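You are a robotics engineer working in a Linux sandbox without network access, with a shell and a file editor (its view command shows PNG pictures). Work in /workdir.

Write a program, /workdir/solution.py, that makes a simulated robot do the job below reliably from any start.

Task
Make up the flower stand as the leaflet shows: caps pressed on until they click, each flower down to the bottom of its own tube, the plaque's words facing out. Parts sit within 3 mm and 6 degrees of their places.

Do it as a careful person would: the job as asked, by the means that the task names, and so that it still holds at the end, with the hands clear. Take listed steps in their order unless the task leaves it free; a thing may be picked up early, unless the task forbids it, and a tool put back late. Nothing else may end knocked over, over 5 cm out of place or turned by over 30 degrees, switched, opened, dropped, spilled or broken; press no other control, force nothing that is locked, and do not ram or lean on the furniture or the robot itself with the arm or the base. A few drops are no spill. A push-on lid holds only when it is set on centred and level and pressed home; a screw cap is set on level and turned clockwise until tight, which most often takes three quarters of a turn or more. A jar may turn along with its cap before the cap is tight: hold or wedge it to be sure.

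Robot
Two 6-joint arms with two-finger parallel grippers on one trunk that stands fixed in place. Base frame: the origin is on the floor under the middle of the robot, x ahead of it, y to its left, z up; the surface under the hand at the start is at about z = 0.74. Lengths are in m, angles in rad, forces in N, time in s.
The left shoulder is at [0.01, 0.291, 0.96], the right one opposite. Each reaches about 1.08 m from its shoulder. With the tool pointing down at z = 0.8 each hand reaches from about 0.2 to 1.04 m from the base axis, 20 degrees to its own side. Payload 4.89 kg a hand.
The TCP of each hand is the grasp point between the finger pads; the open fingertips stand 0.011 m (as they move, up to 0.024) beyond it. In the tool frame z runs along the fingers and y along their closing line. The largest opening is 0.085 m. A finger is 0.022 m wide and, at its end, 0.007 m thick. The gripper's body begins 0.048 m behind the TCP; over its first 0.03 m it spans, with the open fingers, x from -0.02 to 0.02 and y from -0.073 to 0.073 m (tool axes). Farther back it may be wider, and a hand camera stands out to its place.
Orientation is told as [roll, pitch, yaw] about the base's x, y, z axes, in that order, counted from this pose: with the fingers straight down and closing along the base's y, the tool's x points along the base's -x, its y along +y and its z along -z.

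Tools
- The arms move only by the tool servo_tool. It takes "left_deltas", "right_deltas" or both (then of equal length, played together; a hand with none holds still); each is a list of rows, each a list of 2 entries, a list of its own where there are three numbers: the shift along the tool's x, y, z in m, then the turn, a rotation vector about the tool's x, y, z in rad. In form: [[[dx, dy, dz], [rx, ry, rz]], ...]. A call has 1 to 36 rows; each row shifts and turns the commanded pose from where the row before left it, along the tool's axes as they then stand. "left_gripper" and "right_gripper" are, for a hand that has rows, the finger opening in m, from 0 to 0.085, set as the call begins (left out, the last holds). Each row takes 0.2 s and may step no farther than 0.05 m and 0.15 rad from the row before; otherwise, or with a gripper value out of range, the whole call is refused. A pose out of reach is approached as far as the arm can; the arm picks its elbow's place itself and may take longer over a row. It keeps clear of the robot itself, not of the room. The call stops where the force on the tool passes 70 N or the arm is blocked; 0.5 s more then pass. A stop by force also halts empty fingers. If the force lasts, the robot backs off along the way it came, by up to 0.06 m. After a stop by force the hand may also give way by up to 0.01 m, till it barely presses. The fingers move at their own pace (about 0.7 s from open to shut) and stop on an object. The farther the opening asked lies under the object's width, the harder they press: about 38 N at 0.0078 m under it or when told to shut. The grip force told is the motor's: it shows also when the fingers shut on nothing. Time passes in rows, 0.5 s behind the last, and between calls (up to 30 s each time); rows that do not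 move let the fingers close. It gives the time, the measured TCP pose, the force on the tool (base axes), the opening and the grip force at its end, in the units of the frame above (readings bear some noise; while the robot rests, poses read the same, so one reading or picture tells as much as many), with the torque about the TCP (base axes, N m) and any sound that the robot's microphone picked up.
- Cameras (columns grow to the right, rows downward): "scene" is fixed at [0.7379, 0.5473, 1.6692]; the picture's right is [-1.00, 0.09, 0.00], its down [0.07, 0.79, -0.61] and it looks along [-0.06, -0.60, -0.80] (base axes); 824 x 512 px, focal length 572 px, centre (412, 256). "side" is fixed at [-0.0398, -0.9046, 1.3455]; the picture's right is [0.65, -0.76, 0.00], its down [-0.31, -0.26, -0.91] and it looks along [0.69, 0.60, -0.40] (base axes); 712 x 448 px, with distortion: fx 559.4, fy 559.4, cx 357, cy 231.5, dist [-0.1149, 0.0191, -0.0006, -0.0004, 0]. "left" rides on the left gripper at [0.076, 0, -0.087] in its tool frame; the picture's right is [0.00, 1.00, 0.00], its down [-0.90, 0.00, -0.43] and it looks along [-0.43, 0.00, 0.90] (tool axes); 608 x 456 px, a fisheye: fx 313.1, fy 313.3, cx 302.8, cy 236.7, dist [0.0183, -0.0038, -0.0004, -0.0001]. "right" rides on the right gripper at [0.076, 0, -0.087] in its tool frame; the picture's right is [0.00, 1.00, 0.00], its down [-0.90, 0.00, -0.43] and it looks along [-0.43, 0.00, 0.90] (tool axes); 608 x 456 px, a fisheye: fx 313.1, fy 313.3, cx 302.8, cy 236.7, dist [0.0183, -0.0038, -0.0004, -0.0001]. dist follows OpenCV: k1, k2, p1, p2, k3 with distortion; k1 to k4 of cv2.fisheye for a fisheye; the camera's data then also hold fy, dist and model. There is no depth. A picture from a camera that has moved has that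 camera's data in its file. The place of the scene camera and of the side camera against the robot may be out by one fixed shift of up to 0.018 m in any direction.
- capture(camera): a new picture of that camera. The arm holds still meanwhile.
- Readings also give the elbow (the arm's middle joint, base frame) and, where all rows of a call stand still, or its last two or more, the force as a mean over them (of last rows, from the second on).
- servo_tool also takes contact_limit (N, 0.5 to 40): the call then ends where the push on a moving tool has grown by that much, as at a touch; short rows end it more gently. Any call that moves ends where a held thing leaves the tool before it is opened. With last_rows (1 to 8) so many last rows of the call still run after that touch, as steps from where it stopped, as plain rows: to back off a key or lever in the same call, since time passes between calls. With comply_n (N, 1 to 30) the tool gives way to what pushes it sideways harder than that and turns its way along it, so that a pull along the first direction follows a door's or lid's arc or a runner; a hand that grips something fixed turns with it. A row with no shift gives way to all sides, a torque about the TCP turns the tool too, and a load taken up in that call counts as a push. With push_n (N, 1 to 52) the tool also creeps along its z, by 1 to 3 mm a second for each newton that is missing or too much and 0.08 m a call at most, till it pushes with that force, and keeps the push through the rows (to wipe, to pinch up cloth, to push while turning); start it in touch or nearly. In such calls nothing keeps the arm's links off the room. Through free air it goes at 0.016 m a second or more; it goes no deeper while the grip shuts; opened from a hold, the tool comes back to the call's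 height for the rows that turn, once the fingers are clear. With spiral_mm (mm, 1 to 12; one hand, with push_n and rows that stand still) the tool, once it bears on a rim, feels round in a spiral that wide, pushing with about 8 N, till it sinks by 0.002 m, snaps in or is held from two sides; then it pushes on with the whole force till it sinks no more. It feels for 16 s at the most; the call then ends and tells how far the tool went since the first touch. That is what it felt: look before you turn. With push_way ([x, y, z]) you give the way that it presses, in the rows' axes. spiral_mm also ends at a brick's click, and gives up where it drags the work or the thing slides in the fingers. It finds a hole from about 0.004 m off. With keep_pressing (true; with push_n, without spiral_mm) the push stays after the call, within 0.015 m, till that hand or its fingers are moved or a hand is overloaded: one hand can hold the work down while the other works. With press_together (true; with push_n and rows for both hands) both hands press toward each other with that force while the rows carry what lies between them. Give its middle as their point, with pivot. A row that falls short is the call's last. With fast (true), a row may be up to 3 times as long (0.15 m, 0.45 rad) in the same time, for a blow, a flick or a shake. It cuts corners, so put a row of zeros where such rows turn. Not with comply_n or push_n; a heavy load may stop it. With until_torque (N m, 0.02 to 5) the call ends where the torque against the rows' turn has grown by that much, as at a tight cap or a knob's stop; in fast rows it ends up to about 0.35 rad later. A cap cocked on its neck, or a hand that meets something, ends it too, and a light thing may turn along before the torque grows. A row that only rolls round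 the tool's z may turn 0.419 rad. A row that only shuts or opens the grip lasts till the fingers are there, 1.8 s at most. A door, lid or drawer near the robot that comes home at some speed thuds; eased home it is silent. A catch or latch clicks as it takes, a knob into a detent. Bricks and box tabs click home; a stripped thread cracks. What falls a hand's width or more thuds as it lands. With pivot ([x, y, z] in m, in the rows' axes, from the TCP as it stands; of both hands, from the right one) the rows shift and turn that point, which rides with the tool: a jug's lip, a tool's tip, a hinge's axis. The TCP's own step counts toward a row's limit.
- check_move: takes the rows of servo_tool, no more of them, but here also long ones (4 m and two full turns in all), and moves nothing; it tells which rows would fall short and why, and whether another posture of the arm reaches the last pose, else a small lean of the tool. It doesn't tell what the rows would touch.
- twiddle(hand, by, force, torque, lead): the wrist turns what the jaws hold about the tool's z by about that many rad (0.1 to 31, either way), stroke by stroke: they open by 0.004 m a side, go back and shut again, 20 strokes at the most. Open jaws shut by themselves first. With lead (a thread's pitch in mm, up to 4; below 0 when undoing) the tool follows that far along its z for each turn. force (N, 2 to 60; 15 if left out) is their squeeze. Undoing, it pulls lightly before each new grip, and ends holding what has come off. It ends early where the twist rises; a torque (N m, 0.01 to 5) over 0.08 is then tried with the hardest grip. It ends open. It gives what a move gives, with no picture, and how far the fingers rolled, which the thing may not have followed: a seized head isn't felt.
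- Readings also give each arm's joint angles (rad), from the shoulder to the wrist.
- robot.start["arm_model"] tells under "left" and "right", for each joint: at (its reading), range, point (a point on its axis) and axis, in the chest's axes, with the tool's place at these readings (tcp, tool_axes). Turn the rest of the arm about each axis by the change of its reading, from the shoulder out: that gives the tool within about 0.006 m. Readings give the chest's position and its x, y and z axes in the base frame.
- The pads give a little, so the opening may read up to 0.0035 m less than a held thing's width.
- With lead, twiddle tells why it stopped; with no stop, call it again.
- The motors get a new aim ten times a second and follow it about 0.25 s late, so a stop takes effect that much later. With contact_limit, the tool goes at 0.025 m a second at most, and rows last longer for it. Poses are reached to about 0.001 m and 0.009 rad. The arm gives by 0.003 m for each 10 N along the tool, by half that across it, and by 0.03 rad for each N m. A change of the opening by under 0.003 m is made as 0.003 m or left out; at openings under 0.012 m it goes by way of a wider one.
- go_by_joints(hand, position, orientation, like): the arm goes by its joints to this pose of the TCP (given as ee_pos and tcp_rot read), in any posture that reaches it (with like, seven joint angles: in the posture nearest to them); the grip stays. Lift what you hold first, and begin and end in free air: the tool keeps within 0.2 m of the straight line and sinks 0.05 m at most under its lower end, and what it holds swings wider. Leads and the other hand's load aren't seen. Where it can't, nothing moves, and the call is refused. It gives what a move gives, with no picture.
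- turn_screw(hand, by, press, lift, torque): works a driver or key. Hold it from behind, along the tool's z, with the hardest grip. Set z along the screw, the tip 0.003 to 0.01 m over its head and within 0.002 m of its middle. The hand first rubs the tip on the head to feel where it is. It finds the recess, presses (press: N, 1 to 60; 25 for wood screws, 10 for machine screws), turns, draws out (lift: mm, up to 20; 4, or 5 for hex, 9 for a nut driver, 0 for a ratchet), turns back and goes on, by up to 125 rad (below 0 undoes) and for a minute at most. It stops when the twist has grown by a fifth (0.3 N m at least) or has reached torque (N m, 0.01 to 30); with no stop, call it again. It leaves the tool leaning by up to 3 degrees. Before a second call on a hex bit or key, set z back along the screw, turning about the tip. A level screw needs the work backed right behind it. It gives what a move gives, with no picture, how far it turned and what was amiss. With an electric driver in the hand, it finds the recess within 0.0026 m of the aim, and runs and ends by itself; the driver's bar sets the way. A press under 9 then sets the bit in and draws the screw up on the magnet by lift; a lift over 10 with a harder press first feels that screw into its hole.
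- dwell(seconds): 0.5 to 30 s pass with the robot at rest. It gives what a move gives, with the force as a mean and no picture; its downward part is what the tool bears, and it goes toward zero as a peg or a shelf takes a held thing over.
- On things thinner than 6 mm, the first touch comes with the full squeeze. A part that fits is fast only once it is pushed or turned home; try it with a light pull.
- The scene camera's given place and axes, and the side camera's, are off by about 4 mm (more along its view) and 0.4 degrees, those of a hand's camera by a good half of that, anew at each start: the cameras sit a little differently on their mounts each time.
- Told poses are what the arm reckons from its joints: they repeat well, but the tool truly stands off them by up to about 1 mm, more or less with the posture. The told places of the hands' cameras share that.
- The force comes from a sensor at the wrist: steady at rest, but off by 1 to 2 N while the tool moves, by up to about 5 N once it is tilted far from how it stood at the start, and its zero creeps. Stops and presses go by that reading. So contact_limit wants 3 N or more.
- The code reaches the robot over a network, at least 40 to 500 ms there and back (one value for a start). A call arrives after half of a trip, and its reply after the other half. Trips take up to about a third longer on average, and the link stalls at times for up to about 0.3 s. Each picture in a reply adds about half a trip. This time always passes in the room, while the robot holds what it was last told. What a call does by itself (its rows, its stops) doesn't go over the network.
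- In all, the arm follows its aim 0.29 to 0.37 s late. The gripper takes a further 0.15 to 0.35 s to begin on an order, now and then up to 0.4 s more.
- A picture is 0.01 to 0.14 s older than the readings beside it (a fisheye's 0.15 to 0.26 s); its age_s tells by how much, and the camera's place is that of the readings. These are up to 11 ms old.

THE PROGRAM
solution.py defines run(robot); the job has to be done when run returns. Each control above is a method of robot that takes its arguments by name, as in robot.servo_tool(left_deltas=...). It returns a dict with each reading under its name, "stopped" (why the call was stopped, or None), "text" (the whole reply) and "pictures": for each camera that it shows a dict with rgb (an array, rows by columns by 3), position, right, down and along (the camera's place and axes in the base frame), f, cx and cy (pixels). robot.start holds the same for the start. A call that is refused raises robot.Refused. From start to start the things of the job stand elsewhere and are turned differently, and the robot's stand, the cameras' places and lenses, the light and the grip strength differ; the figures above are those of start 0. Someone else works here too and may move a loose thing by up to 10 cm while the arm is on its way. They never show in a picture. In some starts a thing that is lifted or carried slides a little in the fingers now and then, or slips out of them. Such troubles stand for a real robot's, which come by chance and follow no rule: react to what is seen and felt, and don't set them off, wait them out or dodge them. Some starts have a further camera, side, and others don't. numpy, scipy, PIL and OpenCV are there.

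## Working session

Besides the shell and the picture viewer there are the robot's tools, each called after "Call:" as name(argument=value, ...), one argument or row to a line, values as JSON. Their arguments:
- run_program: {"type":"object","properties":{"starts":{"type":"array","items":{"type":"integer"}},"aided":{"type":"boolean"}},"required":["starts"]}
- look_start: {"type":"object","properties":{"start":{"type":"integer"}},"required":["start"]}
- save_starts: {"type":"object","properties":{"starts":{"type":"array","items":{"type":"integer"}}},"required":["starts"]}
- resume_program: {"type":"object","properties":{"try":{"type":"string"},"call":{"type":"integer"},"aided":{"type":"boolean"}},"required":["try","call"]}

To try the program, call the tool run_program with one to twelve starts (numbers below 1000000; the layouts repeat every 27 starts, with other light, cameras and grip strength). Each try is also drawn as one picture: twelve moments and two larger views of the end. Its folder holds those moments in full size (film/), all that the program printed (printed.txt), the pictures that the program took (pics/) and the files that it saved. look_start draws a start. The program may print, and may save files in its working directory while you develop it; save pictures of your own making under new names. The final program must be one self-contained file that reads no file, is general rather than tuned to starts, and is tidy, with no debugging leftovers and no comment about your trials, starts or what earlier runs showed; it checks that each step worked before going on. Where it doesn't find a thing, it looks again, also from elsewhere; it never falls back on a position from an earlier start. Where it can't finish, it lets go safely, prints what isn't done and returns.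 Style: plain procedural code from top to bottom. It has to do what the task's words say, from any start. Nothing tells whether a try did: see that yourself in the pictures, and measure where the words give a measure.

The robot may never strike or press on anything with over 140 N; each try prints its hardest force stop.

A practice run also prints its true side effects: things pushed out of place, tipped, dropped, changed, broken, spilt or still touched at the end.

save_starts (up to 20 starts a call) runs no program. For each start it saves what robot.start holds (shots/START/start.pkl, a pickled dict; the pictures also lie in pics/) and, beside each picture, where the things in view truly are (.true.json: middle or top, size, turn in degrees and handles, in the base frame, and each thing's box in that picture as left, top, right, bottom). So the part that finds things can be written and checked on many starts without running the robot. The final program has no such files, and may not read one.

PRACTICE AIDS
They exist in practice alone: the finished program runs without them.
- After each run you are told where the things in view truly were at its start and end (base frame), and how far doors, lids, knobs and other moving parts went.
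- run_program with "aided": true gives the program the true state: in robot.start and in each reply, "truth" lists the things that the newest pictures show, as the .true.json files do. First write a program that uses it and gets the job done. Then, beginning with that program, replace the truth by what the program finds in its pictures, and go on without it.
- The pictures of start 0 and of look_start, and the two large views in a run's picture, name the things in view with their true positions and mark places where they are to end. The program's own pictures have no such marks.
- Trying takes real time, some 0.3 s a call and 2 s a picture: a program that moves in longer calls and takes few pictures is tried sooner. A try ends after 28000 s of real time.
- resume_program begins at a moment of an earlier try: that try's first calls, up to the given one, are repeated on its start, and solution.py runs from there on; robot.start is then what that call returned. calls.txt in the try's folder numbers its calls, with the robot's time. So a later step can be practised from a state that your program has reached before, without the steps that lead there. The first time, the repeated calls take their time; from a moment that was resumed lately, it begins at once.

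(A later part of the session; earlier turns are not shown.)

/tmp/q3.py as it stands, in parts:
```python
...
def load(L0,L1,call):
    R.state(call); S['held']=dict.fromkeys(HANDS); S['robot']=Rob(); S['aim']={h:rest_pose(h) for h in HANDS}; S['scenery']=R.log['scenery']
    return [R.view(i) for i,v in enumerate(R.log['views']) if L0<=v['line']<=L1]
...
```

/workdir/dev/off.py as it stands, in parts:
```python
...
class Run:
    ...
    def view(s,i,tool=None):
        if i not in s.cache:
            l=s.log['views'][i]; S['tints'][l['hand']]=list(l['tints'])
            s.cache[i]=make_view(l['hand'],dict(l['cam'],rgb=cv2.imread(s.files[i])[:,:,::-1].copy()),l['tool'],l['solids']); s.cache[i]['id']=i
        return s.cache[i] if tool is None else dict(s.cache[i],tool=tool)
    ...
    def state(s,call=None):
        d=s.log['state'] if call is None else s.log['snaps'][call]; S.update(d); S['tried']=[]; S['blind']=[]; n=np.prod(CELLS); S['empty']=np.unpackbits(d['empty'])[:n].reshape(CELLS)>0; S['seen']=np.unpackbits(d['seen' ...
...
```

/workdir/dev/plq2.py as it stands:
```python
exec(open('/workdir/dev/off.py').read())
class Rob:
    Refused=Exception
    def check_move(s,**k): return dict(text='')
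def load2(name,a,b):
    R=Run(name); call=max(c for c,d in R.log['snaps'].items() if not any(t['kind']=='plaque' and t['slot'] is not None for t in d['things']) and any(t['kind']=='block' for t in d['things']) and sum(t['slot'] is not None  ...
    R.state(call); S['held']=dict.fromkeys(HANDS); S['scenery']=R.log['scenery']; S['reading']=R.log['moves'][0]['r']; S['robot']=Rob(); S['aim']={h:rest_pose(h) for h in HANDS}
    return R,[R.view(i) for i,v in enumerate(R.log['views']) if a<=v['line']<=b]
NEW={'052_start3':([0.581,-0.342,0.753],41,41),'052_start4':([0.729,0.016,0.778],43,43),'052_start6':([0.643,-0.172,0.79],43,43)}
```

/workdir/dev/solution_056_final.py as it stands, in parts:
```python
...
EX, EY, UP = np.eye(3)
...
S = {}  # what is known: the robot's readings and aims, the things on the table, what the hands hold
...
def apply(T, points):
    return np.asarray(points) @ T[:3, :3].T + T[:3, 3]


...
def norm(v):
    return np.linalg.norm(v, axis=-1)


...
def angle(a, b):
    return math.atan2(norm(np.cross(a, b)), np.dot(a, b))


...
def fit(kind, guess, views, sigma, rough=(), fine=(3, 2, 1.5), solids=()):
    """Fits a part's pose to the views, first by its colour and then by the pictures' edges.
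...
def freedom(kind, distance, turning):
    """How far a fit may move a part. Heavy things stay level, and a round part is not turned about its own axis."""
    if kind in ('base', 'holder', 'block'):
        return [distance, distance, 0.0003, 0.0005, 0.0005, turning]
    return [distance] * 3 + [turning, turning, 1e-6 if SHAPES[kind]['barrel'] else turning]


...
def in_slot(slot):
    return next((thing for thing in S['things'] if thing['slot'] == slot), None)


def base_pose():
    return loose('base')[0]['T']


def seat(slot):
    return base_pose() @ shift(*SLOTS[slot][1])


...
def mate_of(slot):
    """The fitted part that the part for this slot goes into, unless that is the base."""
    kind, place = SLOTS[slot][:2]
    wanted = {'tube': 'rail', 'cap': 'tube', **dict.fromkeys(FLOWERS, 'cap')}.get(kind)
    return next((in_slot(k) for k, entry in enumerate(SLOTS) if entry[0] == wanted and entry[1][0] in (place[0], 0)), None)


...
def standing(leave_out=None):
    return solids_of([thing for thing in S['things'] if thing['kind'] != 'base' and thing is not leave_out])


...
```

View /workdir/pics/a.png

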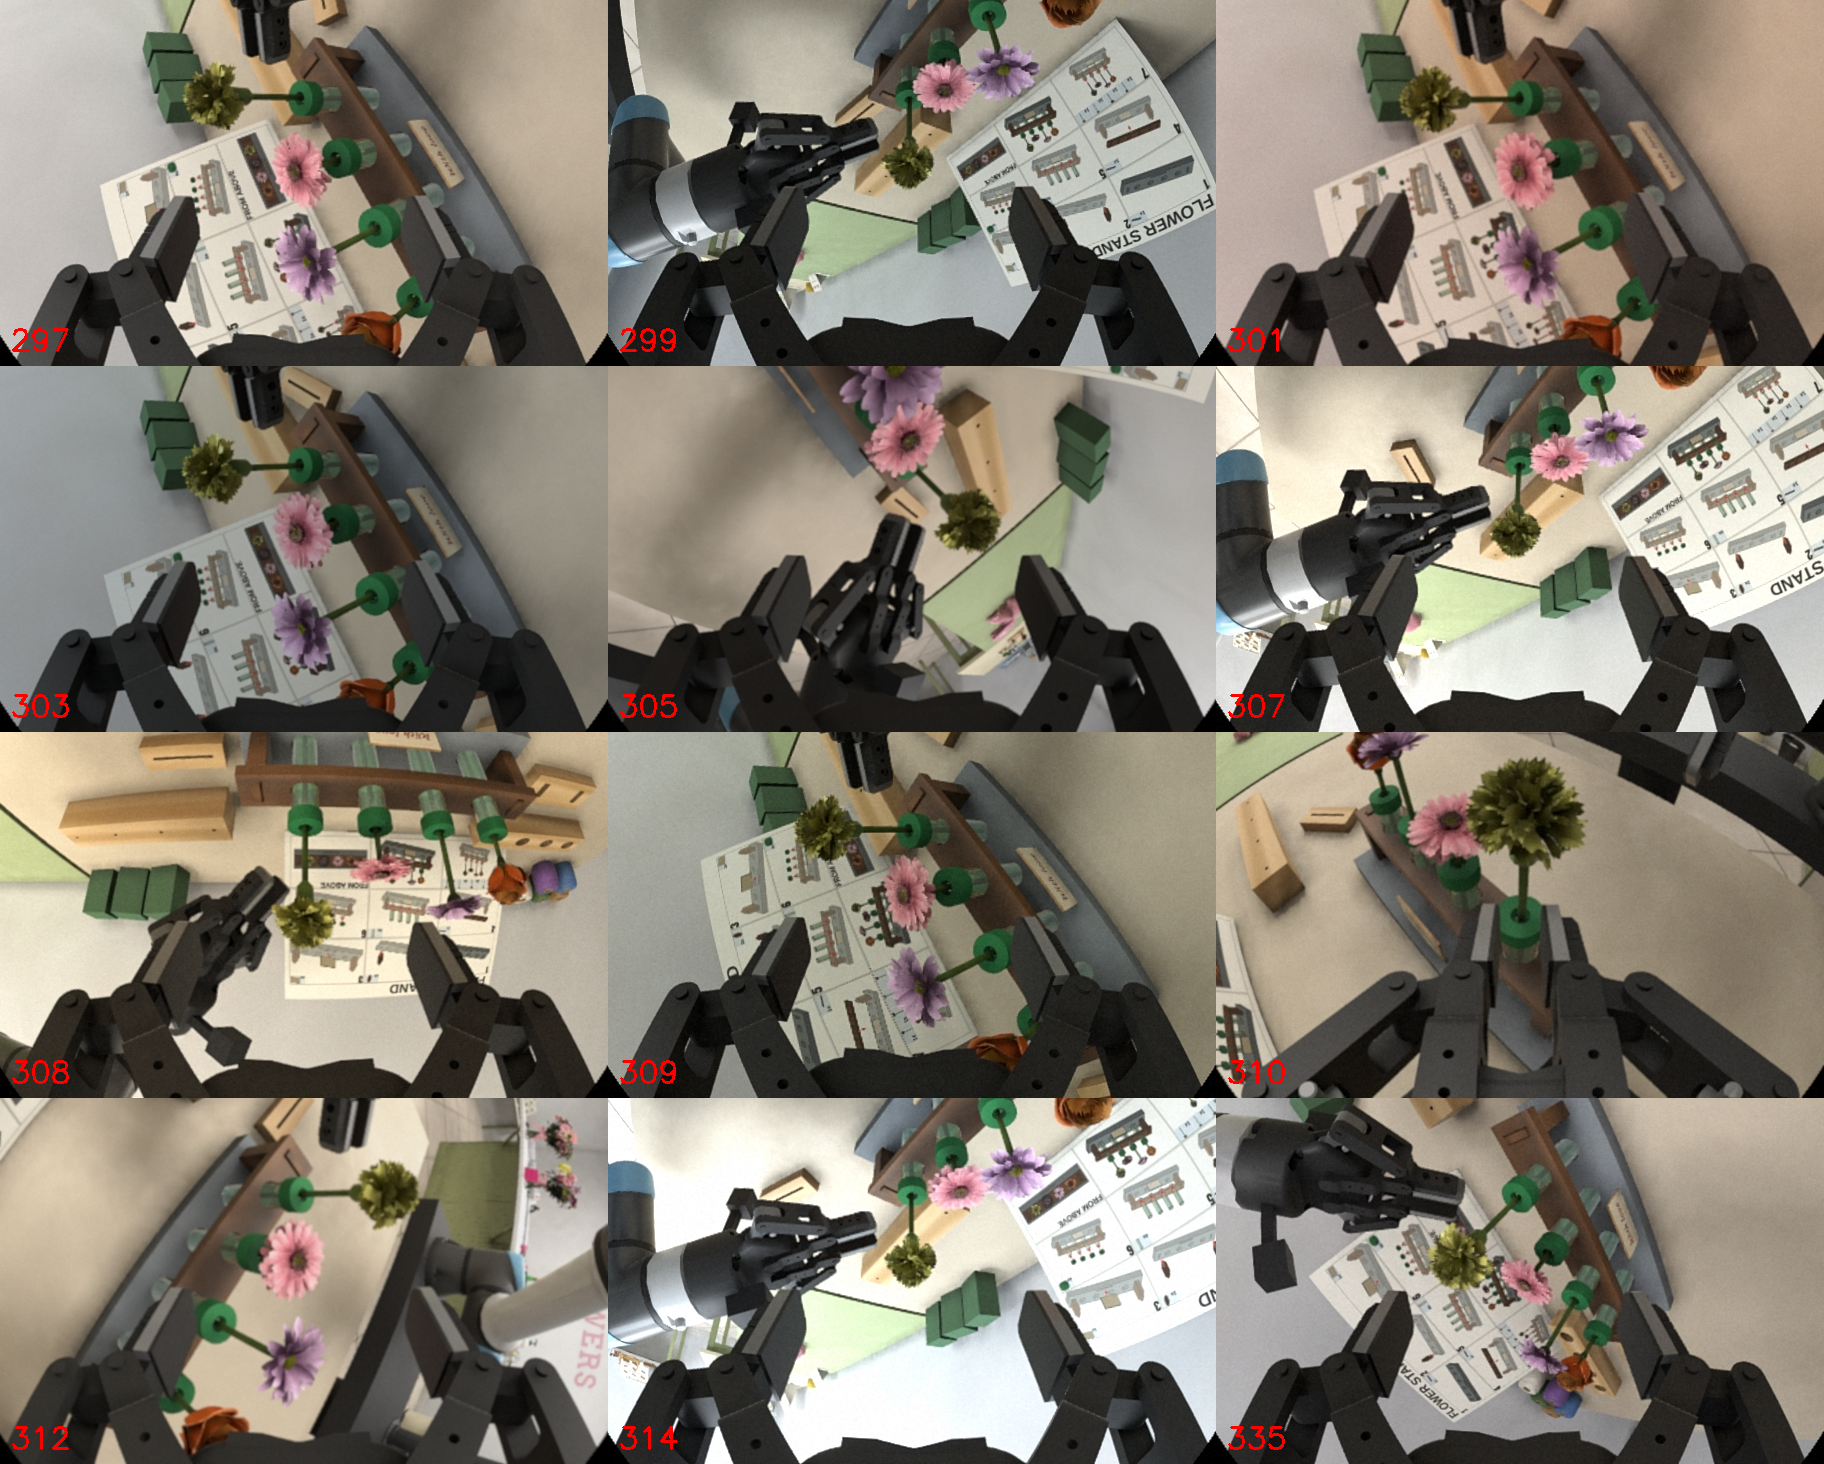

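```bash
cd /workdir; cat > /tmp/q8.py <<'E'
exec(open('/workdir/dev/plq2.py').read())
import builtins
pr=builtins.print
def print(*a): pass
TR={284:(702,-191,11),311:(703,-192,109),289:(670,-163,-88),291:(662,-181,166),293:(736,-6,151),277:(630,1,161),271:(635,-147,171),273:(616,-151,123),275:(781,-170,-101),279:(656,-160,121),286:(415,87,-180)}
for st,tr in TR.items():
    R=Run('055_start%d'%st); R.state(); S['mount']=R.log['state']['mount']
    fs=[f for f in R.log['fits'] if f['kind']=='base'][-2:]
    views=[dict(R.view(f['views'][0][0]),tool=base_pose()@inv(f['T'])@f['views'][0][1]) for f in fs]
    th=in_slot(15); cap=mate_of(15)
    T,s=fit('carnation',seat(15),views,[0.003,0.003,1e-5,0.04,0.04,1e-6],(),(8,5,3,2,1.5),standing(th))
    C,c=fit('cap',seat(cap['slot']),views,freedom('cap',0.001,0.01),(),(4,2.5,1.5),standing(cap))
    P=apply(T,0.1095*UP); Q=apply(T,0.14*UP)
    pr(st,'support %.2f %.2f'%(s,c),'stem at its middle - nominal',((P-seat(15)[:3,3])[:2]*1000).round(1),'%.1f'%(1000*norm((P-seat(15)[:3,3])[:2])),'| - cap %.1f'%(1000*norm((P-C[:3,3])[:2])),'| tilt %.1f'%np.degrees(angle(T[:3,2],UP)),'| truth middle - stem',(np.array(tr[:2])-P[:2]*1000).round(1),'yaw',tr[2])
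E
python /tmp/q8.py; ls shots | head -3; python - <<'E'
import glob,json
f=sorted(glob.glob('/workdir/shots/*/pics/*scene*.true.json'))[0]
d=json.load(open(f)); d=d if isinstance(d,list) else d.get('things',d)
for t in d:
    if 'short' in str(t): print(t)
E
```

```text
284 support 0.84 0.88 stem at its middle - nominal [ 0.1 -0.4] 0.5 | - cap 0.9 | tilt 1.6 | truth middle - stem [-1.2  0.7] yaw 11
311 support 0.71 0.90 stem at its middle - nominal [1.2 0.2] 1.2 | - cap 1.5 | tilt 0.4 | truth middle - stem [-1.9 -1.6] yaw 109
289 support 0.79 0.92 stem at its middle - nominal [1.8 0.4] 1.8 | - cap 1.1 | tilt 1.2 | truth middle - stem [1.2 0.3] yaw -88
291 support 0.89 0.92 stem at its middle - nominal [-1.1  0.8] 1.4 | - cap 0.9 | tilt 0.2 | truth middle - stem [ 1.  -1.6] yaw 166
293 support 0.89 0.92 stem at its middle - nominal [-0.  -1.1] 1.1 | - cap 1.0 | tilt 1.6 | truth middle - stem [ 1.8 -1.3] yaw 151
277 support 0.90 0.93 stem at its middle - nominal [-0.1 -0. ] 0.1 | - cap 0.7 | tilt 0.9 | truth middle - stem [ 0.4 -2.4] yaw 161
271 support 0.86 0.92 stem at its middle - nominal [0.8 0.2] 0.8 | - cap 0.8 | tilt 0.5 | truth middle - stem [ 1.6 -1.4] yaw 171
273 support 0.92 0.89 stem at its middle - nominal [-0.7 -0. ] 0.7 | - cap 0.9 | tilt 1.3 | truth middle - stem [ 0.8 -2.1] yaw 123
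275 support 0.90 0.92 stem at its middle - nominal [ 0.5 -0.9] 1.0 | - cap 1.0 | tilt 1.4 | truth middle - stem [2.1 0.5] yaw -101
279 support 0.85 0.91 stem at its middle - nominal [-0.2  0.4] 0.4 | - cap 0.6 | tilt 1.2 | truth middle - stem [-2.  -2.3] yaw 121
286 support 0.89 0.94 stem at its middle - nominal [-0.8  1. ] 1.3 | - cap 0.8 | tilt 0.8 | truth middle - stem [ 1.2 -0.8] yaw -180
0
1
10
{'name': 'short rose', 'centre': [0.853, -0.656, 0.752], 'size': [0.047, 0.045, 0.184], 'yaw': -93.0, 'tilt': 83, 'foot_top_z': [0.715, 0.79], 'box': [282, 84, 355, 102]}
{'name': 'short daisy', 'centre': [0.651, -0.535, 0.764], 'size': [0.054, 0.05, 0.196], 'yaw': -14.0, 'tilt': 90, 'foot_top_z': [0.733, 0.794], 'box': [394, 87, 418, 148]}
{'name': 'short gerbera', 'centre': [0.913, -0.165, 0.756], 'size': [0.055, 0.055, 0.159], 'yaw': -172.0, 'tilt': 81, 'foot_top_z': [0.706, 0.805], 'box': [272, 226, 302, 289]}
{'name': 'short carnation', 'centre': [0.643, -0.268, 0.754], 'size': [0.051, 0.051, 0.219], 'yaw': 172.0, 'tilt': 84, 'foot_top_z': [0.706, 0.802], 'box': [400, 172, 426, 243]}
```

```bash
cd /workdir && cmp solution.py dev/solution_056_final.py && echo identical && python3 -m py_compile solution.py && echo compiles && wc -l solution.py && echo '--- file access / truth / debug leftovers:' && grep -nE 'open\(|truth|pickle|imwrite|imread|np\.(save|load)|\.json|TODO|DEBUG' solution.py; echo '--- imports:'; grep -nE '^(import|from) ' solution.py
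```

```text
identical
compiles
2401 solution.py
--- file access / truth / debug leftovers:
--- imports:
7:import contextlib
8:import itertools
9:import math
11:import cv2
12:import numpy as np
13:from numpy.linalg import inv
14:from scipy import ndimage
15:from scipy.spatial import cKDTree
16:from scipy.spatial.transform import Rotation
```

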